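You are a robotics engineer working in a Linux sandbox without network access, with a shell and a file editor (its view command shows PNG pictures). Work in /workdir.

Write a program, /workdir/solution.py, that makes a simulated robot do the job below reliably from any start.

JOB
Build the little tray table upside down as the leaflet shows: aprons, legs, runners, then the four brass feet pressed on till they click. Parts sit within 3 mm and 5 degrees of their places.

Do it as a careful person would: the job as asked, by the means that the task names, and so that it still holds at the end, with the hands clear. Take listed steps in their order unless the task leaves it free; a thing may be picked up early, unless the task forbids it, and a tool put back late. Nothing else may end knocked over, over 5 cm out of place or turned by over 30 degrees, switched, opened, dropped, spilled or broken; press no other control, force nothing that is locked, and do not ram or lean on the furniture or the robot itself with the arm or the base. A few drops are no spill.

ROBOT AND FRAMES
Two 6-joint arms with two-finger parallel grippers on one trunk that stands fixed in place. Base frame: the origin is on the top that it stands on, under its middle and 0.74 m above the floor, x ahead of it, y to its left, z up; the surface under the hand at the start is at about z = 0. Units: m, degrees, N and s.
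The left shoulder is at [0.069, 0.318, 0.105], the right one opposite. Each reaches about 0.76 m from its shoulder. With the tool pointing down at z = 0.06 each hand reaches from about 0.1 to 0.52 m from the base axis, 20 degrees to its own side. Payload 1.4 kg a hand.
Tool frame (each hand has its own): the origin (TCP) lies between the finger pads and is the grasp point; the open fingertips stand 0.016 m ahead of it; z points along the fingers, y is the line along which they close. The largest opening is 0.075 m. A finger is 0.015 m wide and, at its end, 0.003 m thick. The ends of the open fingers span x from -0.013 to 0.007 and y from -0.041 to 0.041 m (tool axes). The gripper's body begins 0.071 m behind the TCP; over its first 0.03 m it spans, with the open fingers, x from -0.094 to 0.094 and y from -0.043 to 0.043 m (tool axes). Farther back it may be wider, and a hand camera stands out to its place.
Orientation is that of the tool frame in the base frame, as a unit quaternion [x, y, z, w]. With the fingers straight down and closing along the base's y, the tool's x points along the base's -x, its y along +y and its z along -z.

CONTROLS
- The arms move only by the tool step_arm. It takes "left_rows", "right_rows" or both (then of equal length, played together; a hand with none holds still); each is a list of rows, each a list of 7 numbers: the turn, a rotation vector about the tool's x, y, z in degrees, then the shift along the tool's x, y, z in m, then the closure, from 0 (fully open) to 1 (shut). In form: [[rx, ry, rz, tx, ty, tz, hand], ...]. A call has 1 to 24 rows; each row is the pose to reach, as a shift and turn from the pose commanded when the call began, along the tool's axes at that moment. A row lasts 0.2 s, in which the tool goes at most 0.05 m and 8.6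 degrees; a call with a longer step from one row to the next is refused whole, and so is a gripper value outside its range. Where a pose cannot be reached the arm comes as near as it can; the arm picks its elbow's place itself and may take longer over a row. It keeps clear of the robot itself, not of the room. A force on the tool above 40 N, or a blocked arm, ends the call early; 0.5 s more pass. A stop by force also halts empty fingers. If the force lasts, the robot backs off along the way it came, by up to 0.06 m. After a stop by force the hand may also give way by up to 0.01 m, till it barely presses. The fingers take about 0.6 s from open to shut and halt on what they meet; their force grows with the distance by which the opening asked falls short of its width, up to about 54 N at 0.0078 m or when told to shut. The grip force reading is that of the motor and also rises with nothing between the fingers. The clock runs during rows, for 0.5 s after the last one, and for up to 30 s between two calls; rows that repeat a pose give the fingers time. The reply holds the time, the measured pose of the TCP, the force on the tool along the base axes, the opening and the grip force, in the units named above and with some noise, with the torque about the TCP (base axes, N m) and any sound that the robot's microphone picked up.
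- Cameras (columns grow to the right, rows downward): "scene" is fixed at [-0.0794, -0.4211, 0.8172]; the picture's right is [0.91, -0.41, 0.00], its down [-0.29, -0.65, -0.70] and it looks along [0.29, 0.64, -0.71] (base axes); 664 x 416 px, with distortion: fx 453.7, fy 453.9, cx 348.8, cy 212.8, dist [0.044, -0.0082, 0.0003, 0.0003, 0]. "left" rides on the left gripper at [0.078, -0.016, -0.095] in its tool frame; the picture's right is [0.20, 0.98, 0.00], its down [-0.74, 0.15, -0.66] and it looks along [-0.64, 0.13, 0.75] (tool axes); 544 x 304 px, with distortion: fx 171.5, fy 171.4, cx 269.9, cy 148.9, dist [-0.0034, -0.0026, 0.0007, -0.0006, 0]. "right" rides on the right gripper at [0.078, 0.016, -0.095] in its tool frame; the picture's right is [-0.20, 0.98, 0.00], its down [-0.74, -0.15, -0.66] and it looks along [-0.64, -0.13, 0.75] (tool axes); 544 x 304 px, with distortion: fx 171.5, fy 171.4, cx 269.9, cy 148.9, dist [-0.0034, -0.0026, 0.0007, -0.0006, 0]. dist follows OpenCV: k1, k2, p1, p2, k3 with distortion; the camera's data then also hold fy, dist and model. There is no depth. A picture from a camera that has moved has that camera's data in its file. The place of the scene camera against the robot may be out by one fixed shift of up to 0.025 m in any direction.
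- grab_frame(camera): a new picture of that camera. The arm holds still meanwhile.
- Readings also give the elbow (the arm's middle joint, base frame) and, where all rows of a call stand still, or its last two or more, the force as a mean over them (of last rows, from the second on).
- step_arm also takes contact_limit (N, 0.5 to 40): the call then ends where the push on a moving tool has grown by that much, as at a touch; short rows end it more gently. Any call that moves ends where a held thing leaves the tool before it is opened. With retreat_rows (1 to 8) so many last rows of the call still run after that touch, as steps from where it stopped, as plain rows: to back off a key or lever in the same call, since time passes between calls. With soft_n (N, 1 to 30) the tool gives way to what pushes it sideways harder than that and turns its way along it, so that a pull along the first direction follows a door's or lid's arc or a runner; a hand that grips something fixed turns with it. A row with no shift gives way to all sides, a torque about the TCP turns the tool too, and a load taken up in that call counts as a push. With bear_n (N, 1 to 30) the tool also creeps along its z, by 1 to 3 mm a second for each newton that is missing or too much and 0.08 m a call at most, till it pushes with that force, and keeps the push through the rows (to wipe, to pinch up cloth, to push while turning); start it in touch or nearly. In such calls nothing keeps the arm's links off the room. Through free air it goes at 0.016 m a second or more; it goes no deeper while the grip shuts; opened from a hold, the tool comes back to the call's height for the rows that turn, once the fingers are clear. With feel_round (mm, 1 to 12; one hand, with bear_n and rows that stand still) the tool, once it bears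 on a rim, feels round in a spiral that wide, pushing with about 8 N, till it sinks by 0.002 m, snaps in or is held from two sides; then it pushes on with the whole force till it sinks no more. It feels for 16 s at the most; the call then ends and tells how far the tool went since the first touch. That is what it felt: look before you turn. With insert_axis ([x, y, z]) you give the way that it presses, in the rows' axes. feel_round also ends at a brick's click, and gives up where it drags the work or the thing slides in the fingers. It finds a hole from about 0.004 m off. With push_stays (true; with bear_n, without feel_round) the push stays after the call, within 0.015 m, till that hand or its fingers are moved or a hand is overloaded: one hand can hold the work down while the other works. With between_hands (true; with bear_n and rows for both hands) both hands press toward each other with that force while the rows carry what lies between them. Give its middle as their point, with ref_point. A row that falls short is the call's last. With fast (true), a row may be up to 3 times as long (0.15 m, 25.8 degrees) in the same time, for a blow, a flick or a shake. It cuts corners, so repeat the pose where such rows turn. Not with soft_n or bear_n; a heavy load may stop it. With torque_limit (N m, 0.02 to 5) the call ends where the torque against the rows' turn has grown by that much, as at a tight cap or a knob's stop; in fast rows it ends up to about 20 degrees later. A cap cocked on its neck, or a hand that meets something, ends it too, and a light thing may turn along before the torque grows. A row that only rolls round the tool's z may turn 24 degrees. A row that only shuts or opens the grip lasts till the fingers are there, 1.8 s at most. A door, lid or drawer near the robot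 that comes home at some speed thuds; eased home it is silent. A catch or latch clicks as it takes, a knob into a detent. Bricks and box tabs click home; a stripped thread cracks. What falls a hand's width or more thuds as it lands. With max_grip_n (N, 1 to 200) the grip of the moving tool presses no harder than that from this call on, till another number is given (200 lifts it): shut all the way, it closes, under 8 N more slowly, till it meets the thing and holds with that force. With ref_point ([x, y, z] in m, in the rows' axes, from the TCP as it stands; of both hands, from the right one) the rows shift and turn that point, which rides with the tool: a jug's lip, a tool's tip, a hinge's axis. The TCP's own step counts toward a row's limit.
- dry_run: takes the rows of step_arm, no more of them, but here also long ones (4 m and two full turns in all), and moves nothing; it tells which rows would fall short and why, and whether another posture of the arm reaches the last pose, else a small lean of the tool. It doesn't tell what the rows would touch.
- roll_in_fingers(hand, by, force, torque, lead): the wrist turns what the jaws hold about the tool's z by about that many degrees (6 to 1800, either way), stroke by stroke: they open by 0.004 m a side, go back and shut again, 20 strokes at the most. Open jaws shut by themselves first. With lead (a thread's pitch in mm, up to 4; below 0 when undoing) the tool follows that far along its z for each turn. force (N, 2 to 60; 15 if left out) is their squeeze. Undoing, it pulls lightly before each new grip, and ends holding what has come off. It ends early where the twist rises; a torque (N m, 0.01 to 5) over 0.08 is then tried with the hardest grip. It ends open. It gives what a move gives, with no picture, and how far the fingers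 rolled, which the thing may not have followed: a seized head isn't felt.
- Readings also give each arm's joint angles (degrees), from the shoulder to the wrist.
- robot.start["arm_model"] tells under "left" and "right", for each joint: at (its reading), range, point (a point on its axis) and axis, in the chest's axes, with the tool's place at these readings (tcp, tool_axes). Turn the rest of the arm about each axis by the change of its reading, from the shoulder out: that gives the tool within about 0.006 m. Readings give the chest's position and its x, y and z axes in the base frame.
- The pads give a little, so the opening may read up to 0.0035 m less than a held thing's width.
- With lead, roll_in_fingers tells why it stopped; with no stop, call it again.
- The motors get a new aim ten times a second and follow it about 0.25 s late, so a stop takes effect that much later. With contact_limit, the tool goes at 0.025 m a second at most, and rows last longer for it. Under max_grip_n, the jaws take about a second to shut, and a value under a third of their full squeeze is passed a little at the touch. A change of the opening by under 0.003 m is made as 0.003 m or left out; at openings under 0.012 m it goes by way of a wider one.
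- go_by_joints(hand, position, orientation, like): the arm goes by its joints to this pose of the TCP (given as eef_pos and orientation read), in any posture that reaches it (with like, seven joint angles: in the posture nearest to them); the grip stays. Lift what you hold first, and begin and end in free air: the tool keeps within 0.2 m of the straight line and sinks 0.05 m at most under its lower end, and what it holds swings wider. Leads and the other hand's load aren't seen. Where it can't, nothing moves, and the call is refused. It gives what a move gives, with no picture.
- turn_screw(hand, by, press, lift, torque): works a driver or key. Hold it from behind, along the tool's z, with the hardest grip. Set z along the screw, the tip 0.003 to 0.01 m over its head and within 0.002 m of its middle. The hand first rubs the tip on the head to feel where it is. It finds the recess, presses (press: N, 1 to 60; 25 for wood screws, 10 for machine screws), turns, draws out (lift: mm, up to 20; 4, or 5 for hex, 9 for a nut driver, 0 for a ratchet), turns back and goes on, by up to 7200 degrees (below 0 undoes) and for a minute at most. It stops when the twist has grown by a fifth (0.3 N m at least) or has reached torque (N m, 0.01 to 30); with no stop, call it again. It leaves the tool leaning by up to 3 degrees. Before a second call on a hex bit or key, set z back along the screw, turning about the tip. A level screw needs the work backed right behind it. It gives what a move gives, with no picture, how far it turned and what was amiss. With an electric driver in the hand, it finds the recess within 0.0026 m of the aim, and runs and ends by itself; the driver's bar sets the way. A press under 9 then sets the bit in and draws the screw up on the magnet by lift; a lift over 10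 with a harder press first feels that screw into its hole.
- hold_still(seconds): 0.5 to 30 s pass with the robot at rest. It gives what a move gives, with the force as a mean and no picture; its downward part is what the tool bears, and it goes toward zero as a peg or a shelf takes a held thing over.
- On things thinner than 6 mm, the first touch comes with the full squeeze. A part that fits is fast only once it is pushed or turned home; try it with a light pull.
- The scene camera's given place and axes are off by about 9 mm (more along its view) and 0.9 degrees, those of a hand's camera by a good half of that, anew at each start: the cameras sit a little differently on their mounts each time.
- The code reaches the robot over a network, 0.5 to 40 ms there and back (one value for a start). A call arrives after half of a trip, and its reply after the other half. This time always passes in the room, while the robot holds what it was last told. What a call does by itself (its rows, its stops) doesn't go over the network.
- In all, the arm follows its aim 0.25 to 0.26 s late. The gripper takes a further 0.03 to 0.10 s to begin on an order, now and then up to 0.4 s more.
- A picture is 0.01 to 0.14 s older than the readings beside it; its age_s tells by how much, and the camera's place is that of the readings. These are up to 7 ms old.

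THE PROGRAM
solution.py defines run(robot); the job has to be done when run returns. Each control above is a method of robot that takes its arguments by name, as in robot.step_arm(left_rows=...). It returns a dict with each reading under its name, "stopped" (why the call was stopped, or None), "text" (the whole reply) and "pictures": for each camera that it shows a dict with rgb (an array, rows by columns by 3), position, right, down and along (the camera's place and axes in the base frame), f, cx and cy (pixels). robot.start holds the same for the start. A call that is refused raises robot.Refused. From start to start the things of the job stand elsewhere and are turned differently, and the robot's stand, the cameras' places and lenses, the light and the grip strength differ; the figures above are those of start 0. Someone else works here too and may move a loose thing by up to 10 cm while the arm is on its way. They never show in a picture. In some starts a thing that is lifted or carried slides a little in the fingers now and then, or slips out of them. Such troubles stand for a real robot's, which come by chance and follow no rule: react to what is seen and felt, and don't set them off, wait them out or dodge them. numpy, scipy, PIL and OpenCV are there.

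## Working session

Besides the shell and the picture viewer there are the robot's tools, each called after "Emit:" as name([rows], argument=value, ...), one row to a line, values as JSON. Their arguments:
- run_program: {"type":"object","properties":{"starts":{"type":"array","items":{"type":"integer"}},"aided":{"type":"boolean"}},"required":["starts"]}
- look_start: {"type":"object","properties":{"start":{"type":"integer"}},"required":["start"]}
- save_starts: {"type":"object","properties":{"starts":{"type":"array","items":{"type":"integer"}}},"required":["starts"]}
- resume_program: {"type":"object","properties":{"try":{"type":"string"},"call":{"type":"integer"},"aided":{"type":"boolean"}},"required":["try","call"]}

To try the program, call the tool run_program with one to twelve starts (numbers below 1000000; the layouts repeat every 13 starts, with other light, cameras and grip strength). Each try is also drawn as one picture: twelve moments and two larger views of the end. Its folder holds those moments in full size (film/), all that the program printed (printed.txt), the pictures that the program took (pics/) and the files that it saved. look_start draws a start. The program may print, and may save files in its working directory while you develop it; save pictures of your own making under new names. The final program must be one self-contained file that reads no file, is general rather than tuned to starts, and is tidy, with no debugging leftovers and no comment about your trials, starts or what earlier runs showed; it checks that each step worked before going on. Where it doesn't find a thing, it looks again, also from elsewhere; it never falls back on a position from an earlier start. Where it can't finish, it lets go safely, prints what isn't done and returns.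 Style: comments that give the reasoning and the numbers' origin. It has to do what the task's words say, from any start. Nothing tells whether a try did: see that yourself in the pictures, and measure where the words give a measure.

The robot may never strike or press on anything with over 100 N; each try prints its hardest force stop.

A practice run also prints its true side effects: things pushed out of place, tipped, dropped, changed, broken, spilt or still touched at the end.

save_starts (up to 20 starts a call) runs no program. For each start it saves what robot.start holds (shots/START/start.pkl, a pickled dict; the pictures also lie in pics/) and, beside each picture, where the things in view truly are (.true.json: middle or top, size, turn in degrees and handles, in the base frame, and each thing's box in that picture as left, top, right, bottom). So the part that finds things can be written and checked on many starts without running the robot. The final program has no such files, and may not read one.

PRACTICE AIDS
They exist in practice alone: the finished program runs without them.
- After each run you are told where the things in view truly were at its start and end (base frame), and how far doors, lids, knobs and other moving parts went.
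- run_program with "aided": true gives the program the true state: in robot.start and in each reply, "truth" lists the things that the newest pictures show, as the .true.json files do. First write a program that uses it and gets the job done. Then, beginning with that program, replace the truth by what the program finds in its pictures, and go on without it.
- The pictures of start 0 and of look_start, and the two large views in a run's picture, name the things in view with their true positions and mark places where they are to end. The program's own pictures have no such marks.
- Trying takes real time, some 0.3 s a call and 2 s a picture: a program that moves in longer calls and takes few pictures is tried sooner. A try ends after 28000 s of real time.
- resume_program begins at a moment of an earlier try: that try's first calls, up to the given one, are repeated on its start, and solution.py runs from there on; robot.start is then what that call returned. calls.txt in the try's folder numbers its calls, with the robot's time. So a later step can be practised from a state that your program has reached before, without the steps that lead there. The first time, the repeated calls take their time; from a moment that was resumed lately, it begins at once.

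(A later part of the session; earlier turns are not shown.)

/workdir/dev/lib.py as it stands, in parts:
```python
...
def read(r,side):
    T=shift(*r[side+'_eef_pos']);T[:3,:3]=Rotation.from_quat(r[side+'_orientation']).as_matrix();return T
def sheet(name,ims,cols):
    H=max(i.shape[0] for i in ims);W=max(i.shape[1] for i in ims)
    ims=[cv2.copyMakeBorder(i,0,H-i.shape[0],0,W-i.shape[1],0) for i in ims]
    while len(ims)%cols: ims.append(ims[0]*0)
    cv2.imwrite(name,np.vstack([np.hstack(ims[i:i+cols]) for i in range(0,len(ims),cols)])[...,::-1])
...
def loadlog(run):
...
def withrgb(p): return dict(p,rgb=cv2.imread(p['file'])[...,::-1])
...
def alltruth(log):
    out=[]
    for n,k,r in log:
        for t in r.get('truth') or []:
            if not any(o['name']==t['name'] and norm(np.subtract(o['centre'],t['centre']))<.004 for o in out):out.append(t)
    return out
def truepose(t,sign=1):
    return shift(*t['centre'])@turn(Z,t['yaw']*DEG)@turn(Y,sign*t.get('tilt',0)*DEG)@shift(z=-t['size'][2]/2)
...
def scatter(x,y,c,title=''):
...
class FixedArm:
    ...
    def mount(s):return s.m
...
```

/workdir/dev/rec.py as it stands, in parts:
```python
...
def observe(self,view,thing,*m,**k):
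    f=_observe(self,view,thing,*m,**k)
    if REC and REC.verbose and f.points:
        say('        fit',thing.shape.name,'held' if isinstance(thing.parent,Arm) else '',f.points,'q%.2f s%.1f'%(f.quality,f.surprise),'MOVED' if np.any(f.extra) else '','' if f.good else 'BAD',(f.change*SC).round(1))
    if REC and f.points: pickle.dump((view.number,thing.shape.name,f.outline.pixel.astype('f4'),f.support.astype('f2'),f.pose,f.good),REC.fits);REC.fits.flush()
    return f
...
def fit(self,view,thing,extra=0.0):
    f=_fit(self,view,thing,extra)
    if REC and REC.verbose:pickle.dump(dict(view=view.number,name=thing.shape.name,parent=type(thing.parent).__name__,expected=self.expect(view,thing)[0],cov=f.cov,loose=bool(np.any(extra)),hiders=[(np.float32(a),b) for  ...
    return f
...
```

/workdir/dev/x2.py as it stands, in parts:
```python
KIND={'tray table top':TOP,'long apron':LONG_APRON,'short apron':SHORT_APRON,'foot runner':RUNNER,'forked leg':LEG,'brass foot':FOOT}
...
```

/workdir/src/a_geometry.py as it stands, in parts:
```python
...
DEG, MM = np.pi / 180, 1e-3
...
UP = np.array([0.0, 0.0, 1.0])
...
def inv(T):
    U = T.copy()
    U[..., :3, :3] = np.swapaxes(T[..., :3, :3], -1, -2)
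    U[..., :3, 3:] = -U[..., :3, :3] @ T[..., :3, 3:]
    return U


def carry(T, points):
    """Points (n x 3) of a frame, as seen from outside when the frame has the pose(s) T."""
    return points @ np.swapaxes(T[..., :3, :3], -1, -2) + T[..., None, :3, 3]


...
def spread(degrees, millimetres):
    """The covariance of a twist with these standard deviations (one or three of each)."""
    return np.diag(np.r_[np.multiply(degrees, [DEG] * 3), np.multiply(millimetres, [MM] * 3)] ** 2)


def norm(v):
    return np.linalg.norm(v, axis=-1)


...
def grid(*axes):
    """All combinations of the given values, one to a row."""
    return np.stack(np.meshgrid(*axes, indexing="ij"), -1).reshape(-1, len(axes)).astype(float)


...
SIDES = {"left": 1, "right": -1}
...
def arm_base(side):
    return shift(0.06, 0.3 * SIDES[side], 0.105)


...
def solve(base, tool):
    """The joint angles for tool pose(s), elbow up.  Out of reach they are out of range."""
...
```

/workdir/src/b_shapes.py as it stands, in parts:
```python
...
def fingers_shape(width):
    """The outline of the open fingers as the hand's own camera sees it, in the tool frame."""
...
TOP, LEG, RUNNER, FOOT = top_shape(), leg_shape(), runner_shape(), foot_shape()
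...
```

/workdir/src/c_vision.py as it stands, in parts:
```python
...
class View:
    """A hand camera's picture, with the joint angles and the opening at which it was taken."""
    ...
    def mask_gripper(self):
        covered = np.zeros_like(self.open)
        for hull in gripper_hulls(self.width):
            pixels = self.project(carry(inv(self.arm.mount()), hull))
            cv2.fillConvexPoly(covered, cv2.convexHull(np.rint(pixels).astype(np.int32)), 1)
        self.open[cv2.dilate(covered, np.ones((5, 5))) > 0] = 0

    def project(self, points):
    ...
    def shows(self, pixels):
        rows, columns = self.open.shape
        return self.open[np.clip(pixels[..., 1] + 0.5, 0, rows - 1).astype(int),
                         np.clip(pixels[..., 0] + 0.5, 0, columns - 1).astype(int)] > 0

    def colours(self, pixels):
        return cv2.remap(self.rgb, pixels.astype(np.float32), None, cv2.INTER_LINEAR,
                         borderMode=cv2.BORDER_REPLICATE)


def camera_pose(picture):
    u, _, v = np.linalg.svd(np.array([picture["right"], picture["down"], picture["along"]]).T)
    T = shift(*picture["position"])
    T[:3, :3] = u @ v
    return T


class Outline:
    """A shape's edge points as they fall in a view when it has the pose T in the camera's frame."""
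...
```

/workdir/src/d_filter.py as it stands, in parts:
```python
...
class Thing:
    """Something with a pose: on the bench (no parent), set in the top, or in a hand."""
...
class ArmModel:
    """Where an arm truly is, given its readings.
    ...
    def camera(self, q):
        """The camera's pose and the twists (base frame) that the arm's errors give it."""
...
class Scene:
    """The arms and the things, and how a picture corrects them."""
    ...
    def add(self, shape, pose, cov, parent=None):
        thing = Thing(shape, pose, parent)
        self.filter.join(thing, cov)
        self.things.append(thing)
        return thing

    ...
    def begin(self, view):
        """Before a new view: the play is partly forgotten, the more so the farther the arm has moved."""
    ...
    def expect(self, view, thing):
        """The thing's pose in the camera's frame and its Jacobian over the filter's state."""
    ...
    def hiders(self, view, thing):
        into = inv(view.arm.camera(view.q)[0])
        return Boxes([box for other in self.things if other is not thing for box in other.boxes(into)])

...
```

```bash
cd /workdir/dev && cat > k4.py <<'E'
from lib import *
for run in ['013_start13']:
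    log=loadlog(run);st=log[0][2];mount={s:inv(read(st,s))@camera_pose(st['pictures'][s]) for s in SIDES};c=0
    for i,(n,k,r) in enumerate(log[:-2]):
        if n=='grab_frame' and k['camera']!='scene' and log[i+1][0]=='step_arm' and log[i-1][0]=='step_arm':
            s=k['camera'];R=log[i+1][1].get(s+'_rows')
            if R and len(R)==1 and np.abs(R[0][:6]).max()<1e-5:
                B=arm_base(s);a=solve(B,read(log[i-1][2],s));b=solve(B,camera_pose(r['pictures'][s])@inv(mount[s]));d=solve(B,read(log[i+1][2],s))
                print(i,s,'cam-before',((b-a)/DEG).round(2),'after-before',((d-a)/DEG).round(2),(a/DEG).round(), log[i-1][2]['clock'],log[i+1][2]['clock']);c+=1
    print([k for k in r], [k for k in log[52][2]])
    # idle arm over time
    s='right'
    for i in range(44,80,3):
        if s+'_eef_pos' in log[i][2]:print(i,log[i][2]['clock'],log[i][2][s+'_eef_pos'],log[i][2][s+'_joint angles'])
E
python3 k4.py
```

```text
4 left cam-before [-0.15  0.07 -0.03 -0.01  0.09  0.13] after-before [ 0.08 -0.    0.06 -0.07  0.22 -0.06] [ 70. -28. 105.  68.  -0.  -0.] 4.2 5.4
9 right cam-before [ 0.32 -0.08  0.05 -0.07 -0.35 -0.23] after-before [-0.08 -0.14  0.17 -0.14 -0.21 -0.12] [-70. -28. 105.  68.   0.   0.] 10.4 11.6
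76 left cam-before [-0.01 -0.02 -0.05  0.19  0.02  0.06] after-before [-0.08  0.08 -0.1   0.15 -0.09 -0.02] [-12.   6. 108.  62.  -4. -30.] 116.3 117.2
102 left cam-before [-0.11 -0.19  0.05  0.09  0.07  0.17] after-before [-0.18 -0.16  0.08 -0.05  0.13  0.07] [-16. -29. 135.  66.  -6. -26.] 156.1 157.1
109 left cam-before [ 0.03 -0.1   0.18  0.   -0.14  0.04] after-before [ 0.02 -0.02  0.07 -0.08 -0.11 -0.02] [-56.  45.  61.  69.  -5. -31.] 168.7 169.8
134 right cam-before [-0.01  0.04 -0.17  0.13  0.08  0.16] after-before [ 0.04 -0.   -0.41  0.3   0.02  0.12] [33. 50. 55. 71.  4. 51.] 211.1 212.2
175 left cam-before [-0.05  0.05 -0.06 -0.01 -0.07  0.16] after-before [ 0.12  0.03  0.09 -0.   -0.01 -0.02] [ 16.   8. 107.  70.  -4.  31.] 281.4 282.8
183 left cam-before [ 0.1  -0.09  0.1   0.01  0.03 -0.  ] after-before [ 0.06 -0.    0.03 -0.03 -0.   -0.06] [  13.   12.  105.   61.    9. -101.] 298.1 299.1
201 left cam-before [ 0.01  0.06 -0.14  0.09 -0.02  0.06] after-before [ 0.04 -0.04  0.05 -0.06 -0.09 -0.04] [-17.  24.  77.  85. -10.  55.] 328.0 329.2
227 left cam-before [-0.02  0.17 -0.31  0.2  -0.01  0.05] after-before [ 0.01  0.05 -0.04 -0.01  0.   -0.01] [10. 17. 85. 81. -5. 43.] 373.3 374.3
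253 left cam-before [-0.03 -0.05 -0.07  0.12 -0.01  0.14] after-before [-0.02  0.01  0.01 -0.02 -0.    0.02] [-39.   3. 101.  81.  -2.  11.] 418.8 419.8
261 left cam-before [ 0.05 -0.02 -0.02  0.03  0.02 -0.01] after-before [-0.03 -0.05  0.2  -0.14  0.    0.03] [ 38.  42.  61.  74.  14. -97.] 434.0 435.0
278 left cam-before [ 0.07  0.23 -0.26  0.07 -0.07 -0.1 ] after-before [-0.08  0.08 -0.14  0.08 -0.08 -0.44] [ 25.  -6. 113.  84. -11.  42.] 460.1 461.2
285 left cam-before [-0.05  0.1  -0.2   0.08 -0.04  0.05] after-before [-0.01  0.02 -0.05  0.03  0.    0.01] [ 66.  20. 102.  58.  -1.  29.] 472.3 473.4
302 left cam-before [ 0.02  0.11 -0.12  0.   -0.09 -0.05] after-before [ 0.07 -0.01 -0.01  0.02 -0.   -0.07] [ 4. -5. 98. 84.  2. 43.] 498.0 498.9
327 left cam-before [-0.05 -0.05  0.08  0.1  -0.    0.05] after-before [ 0.08 -0.02  0.02 -0.   -0.    0.03] [-33.   2.  91.  82.  -4. -19.] 540.5 541.9
335 left cam-before [-0.08  0.06 -0.18  0.06  0.06  0.05] after-before [-0.05  0.07 -0.05  0.06  0.13 -0.12] [62. 32. 86. 58.  2. 38.] 559.6 560.6
357 left cam-before [-0.04  0.17 -0.29  0.13  0.01  0.13] after-before [-0.04  0.07 -0.09  0.06  0.11  0.04] [ 4. 11. 77. 85.  3. 43.] 592.2 593.5
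364 left cam-before [-0.04  0.16 -0.27  0.09  0.02  0.05] after-before [ 0.02  0.   -0.   -0.   -0.   -0.02] [49. 28. 92. 57.  3. 54.] 604.6 605.6
386 left cam-before [-0.05 -0.07  0.07  0.08  0.13  0.04] after-before [-0.11 -0.05  0.04 -0.04  0.11 -0.  ] [ -0. -20. 106.  85.  -6. -52.] 635.0 636.1
393 left cam-before [-0.02 -0.   -0.03  0.03  0.09  0.12] after-before [-0.05  0.04 -0.06  0.1   0.08  0.05] [ 24.  11. 115.  52.  -6. -67.] 646.6 647.6
414 left cam-before [-0.13 -0.08  0.1   0.05  0.03  0.12] after-before [-0.23  0.01 -0.01  0.01  0.13  0.07] [-40.  -8.  97.  83.  -6. -12.] 675.4 676.4
['stopped', 'text', 'taken', 'truth', 'pictures'] ['stopped', 'text', 'taken', 'truth', 'pictures']
44 59.4 [0.2713, -0.5104, 0.182] [-36.3, 0.5, 0.0, 91.7, 72.5, 97.9, -29.7]
50 74.0 [0.0604, -0.5805, 0.2514] [-90.1, -4.8, 0.0, 80.2, 79.9, 89.8, 0.2]
53 80.8 [0.0603, -0.5806, 0.2516] [-90.1, -4.8, 0.0, 80.1, 79.9, 89.8, 0.2]
59 90.4 [0.0602, -0.5802, 0.2519] [-90.1, -4.8, 0.0, 80.1, 79.9, 89.8, 0.2]
62 96.2 [0.0601, -0.5802, 0.252] [-90.1, -4.9, 0.0, 80.1, 79.9, 89.8, 0.2]
65 101.7 [0.0601, -0.5802, 0.2522] [-90.1, -4.9, 0.0, 80.1, 79.9, 89.8, 0.1]
74 114.1 [0.0601, -0.5805, 0.2527] [-90.1, -4.9, 0.0, 80.0, 79.9, 89.8, 0.1]
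77 117.2 [0.06, -0.5805, 0.2527] [-90.1, -4.9, 0.0, 80.0, 79.9, 89.8, 0.1]
```

```bash
cd /workdir/dev && cat x1.py | head -20; cat > z1.py <<'E'
from lib import *
def load(run):
    log=loadlog(run);st=log[0][2];arms={s:ArmModel(s,inv(read(st,s))@camera_pose(st['pictures'][s])) for s in SIDES};views=[];T=[]
    for i,(n,k,r) in enumerate(log):
        if 'left_eef_pos' in r:last=r
        if n=='grab_frame' and k['camera']!='scene':
            s=k['camera'];v=View(withrgb(r['pictures'][s]),arms[s],last[s+'_width']);views.append(v)
            if len(views)==20:break
    T=alltruth(log[:i+1])
    S=Scene(list(arms.values()))
    for v in views:
        if v.width>.07:S.observe(v,Thing(fingers_shape(.075),np.eye(4),v.arm))
    for v in views:v.mask_gripper()
    return S,views,T
XS,YS=np.arange(0,.56,.002),np.arange(-.66,.8,.002);G=grid(XS,YS,(0,)).reshape(len(XS),len(YS),3)
def ortho(views,h,img):
    tot=0;W=1e-3
    for v in views:
        C=v.arm.camera(v.q)[0];p=carry(inv(C),(G+UP*h).reshape(-1,3)).reshape(G.shape);px=v.project(p)
        w=(v.shows(px)&(p[...,2]>.03))*((C[2,3]-h)/norm(p))*(.3/norm(p))**2
        tot=tot+w[...,None]*cv2.remap(img(v),px.astype('f4'),None,cv2.INTER_LINEAR).reshape(*w.shape,-1);W=W+w
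    return tot/W[...,None],W
if __name__=='__main__':
    S,V,T=load(sys.argv[1]);ims=[]
    ims.append(ortho(V,.018,lambda v:v.rgb)[0])
    top=S.add(TOP,truepose([t for t in T if t['name']=='tray table top'][0]),spread((.01,.01,4),(12,12,.1)))
    def vis(v,t):
        e,_=S.expect(v,t);return len(Outline(v,t.shape,e,S.hiders(v,t)))/(norm(e[:3,3])+.1)**2
    for v in sorted(V,key=lambda v:-vis(v,top)):
        if vis(v,top)>400:S.begin(v);f=S.observe(v,top,quality=.6);print(v.arm.side,f.points,round(f.quality,2),round(f.surprise,1))
    t=time.time()
    for h in (.015,.028,.09):ims.append(ortho(V,h,lambda v:v.rgb)[0])
    print(time.time()-t)
    sheet('../pics/a.png',[cv2.resize(np.clip(i,0,255).astype('u1')[::-1,::-1],None,fx=1.35,fy=1.35) for i in ims],2)
E
python3 z1.py 013_start14
```

```text
def run(robot):
    robot=Recorder(robot);arms=[Arm(robot,s) for s in SIDES];rng=np.random.default_rng(0)
    def obst(arm):
        o=[a for a in arms if a is not arm][0]
        return Boxes([(shift(),(2,2,.125)),(shift(.75),(.25,2,.3)),(shift(),(.02,.02,1))]+[(shift(*b[:3]),[b[3]*.9]*3) for b in o.balls(o.q) if b[3]>.02])
    for a in arms:
        a.glide([a.raised(a.q[0])]);a.resync()
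        a.glide(a.route(a.raised(SIDES[a.side]*70*DEG),obst(a),rng));robot.grab_frame(camera=a.side);a.grip(.004)
    for a in arms:
        s=SIDES[a.side];O=obst(a)
        for r,z,tilt,azs in((.17,.18,12,range(75,-76,-25)),(.31,.18,16,range(-62,76,22))):
            for i,az in enumerate(azs):
                T=shift(.06,.3*s)@turn(Z,az*s*DEG)@shift(r-.044*0,0,z)@tool_pose(0,tilt*DEG);q=solve(a.base(),T)
                q[5]=(-1)**i*30*DEG*s;q[4]=(-1)**i*-8*DEG*s
                c=clearance(O,a.balls(q))
                if c<.02 or not a.in_range(q):print('skip',a.side,r,az,c,q/DEG);continue
                a.glide(a.route(q,O,rng));robot.grab_frame(camera=a.side)
        a.glide(a.route(a.raised(s*70*DEG),O,rng))
    robot.grab_frame(camera='scene');print(robot.clock)
left 578 0.87 0.6
left 740 0.87 3.1
left 645 0.87 2.6
left 499 0.87 2.3
right 754 0.69 1.8
right 557 0.77 2.5
right 616 0.83 2.2
left 501 0.87 2.3
right 434 0.75 3.0
left 148 0.78 1.6
2.2784390449523926
```

View /workdir/pics/a.png

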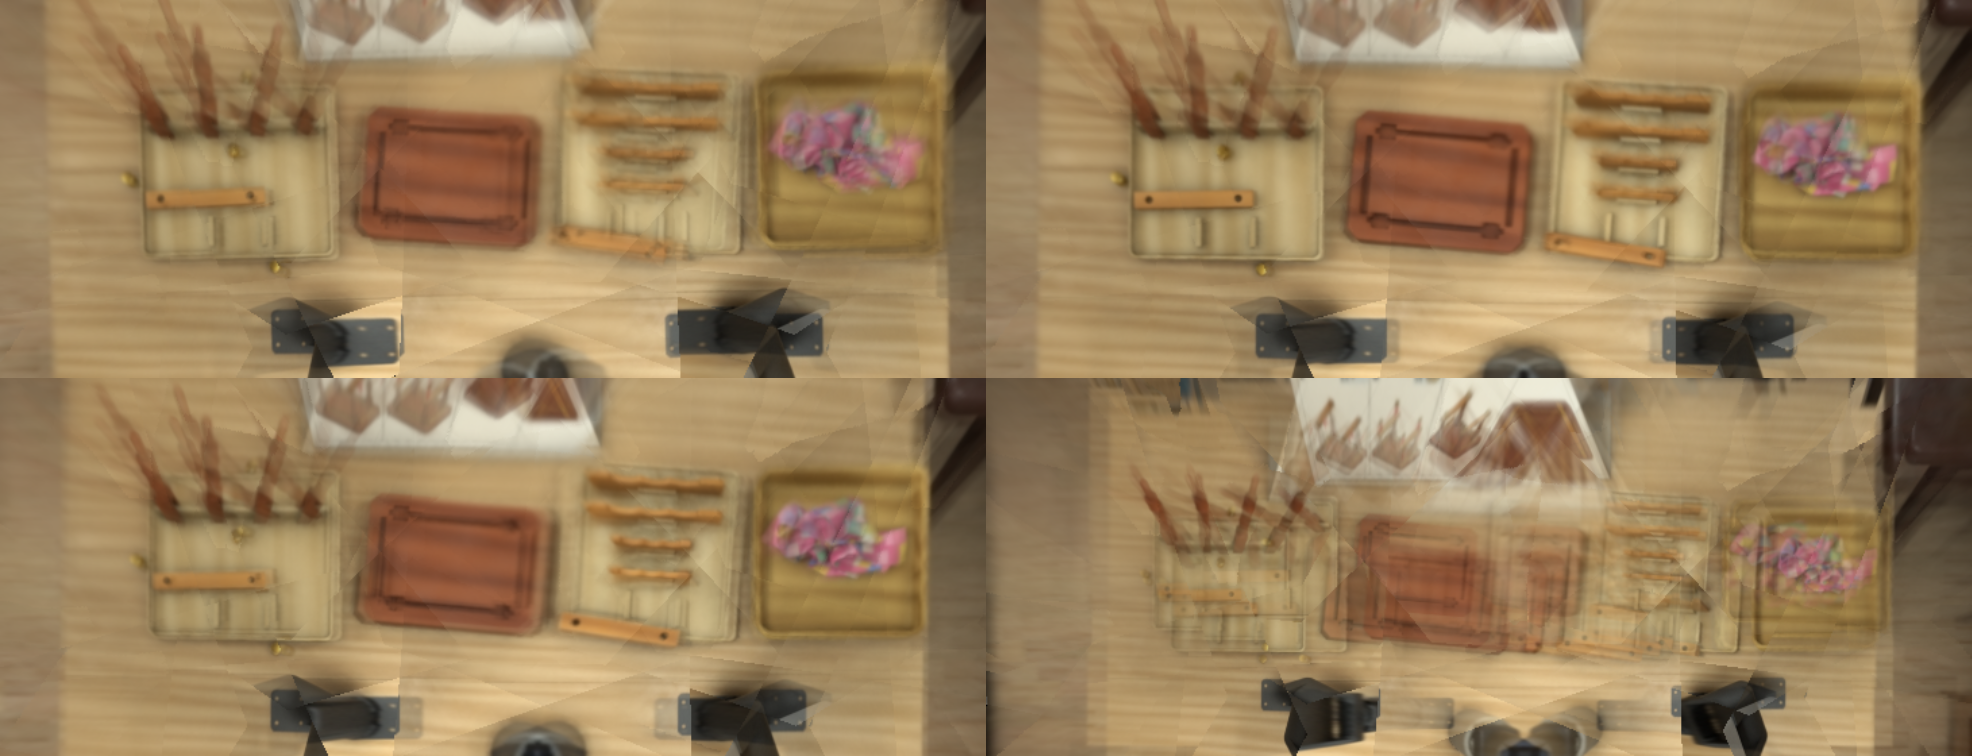

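```bash
cd /workdir/dev && cat > z2.py <<'E'
from z1 import *
def chroma(rgb):
    L=np.log(rgb+8);return np.stack([L[...,0]-L[...,1],L[...,1]-L[...,2],L[...,1]],-1)
def calibrated(run):
    S,V,T=load(run)
    top=S.add(TOP,truepose([t for t in T if t['name']=='tray table top'][0]),spread((.01,.01,1),(2,2,.1)))
    def vis(v,t):
        e,_=S.expect(v,t);return len(Outline(v,t.shape,e,S.hiders(v,t)))/(norm(e[:3,3])+.1)**2
    for v in sorted(V,key=lambda v:-vis(v,top)):
        if vis(v,top)>400:S.begin(v);f=S.observe(v,top,quality=.6)
    return S,V,T,vis
if __name__=='__main__':
  ims=[]
  for run in sys.argv[1:]:
    S,V,T,vis=calibrated(run);pts=[];cl=[]
    for a in S.arms:
        C=[]
        for v in V:
            if v.arm is a:
                p=carry(inv(a.camera(v.q)[0]),G[40:230:5,80:-80:5].reshape(-1,3));px=v.project(p);px=px[v.shows(px)&(p[:,2]>.03)]
                if len(px):C.append(chroma(v.colours(px[None]))[0])
        C=np.vstack(C);a.white=np.median(C,0);print(run,a.side,a.white)
        pts+=list(C[::60]-a.white);cl+=[6]*len(C[::60])
    for t in T:
        if t['name'] in KIND:
            sh=KIND[t['name']];p=S.add(sh,truepose(t),spread(1,(3,3,1))) if sh is not TOP else S.things[0]
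            for v in sorted(V,key=lambda v:-vis(v,p))[:4]:
                f=S.fit(v,p)
                if f.points and f.quality>.3:
                    o=f.outline;m=(o.rule==sh.colour).all(1);px=(o.pixel-o.normal*2)[m][::6]
                    if len(px):c=chroma(v.colours(px[None]))[0]-v.arm.white;pts+=list(c);cl+=[{TOP:2,LEG:4,FOOT:0,RUNNER:1}.get(sh,3)]*len(c)
    P=np.array(pts+[(-.4,-.6,0),(.8,1.6,0)]);P[:,0]=P[:,0].clip(-.4,.8);P[:,1]=P[:,1].clip(-.6,1.6);ims.append(scatter(P[:,0],P[:,1],cl+[6,6],run))
  sheet('../pics/a.png',ims,3)
E
python3 z2.py 013_start13 013_start14 013_start15 013_start18 013_start19 013_start22
```

```text
013_start13 left [0.167  0.3347 4.8121]
013_start13 right [0.2045 0.3374 4.8258]
013_start14 left [0.1874 0.3721 4.8634]
013_start14 right [0.1644 0.3185 4.9647]
013_start15 left [0.1734 0.2982 5.0356]
013_start15 right [0.156  0.2825 4.9127]
013_start18 left [0.1233 0.2737 4.8451]
013_start18 right [0.1451 0.2593 4.9366]
013_start19 left [0.1361 0.2788 5.1554]
013_start19 right [0.1433 0.3197 5.1664]
013_start22 left [0.2249 0.3386 4.9028]
013_start22 right [0.1475 0.2454 5.1052]
```

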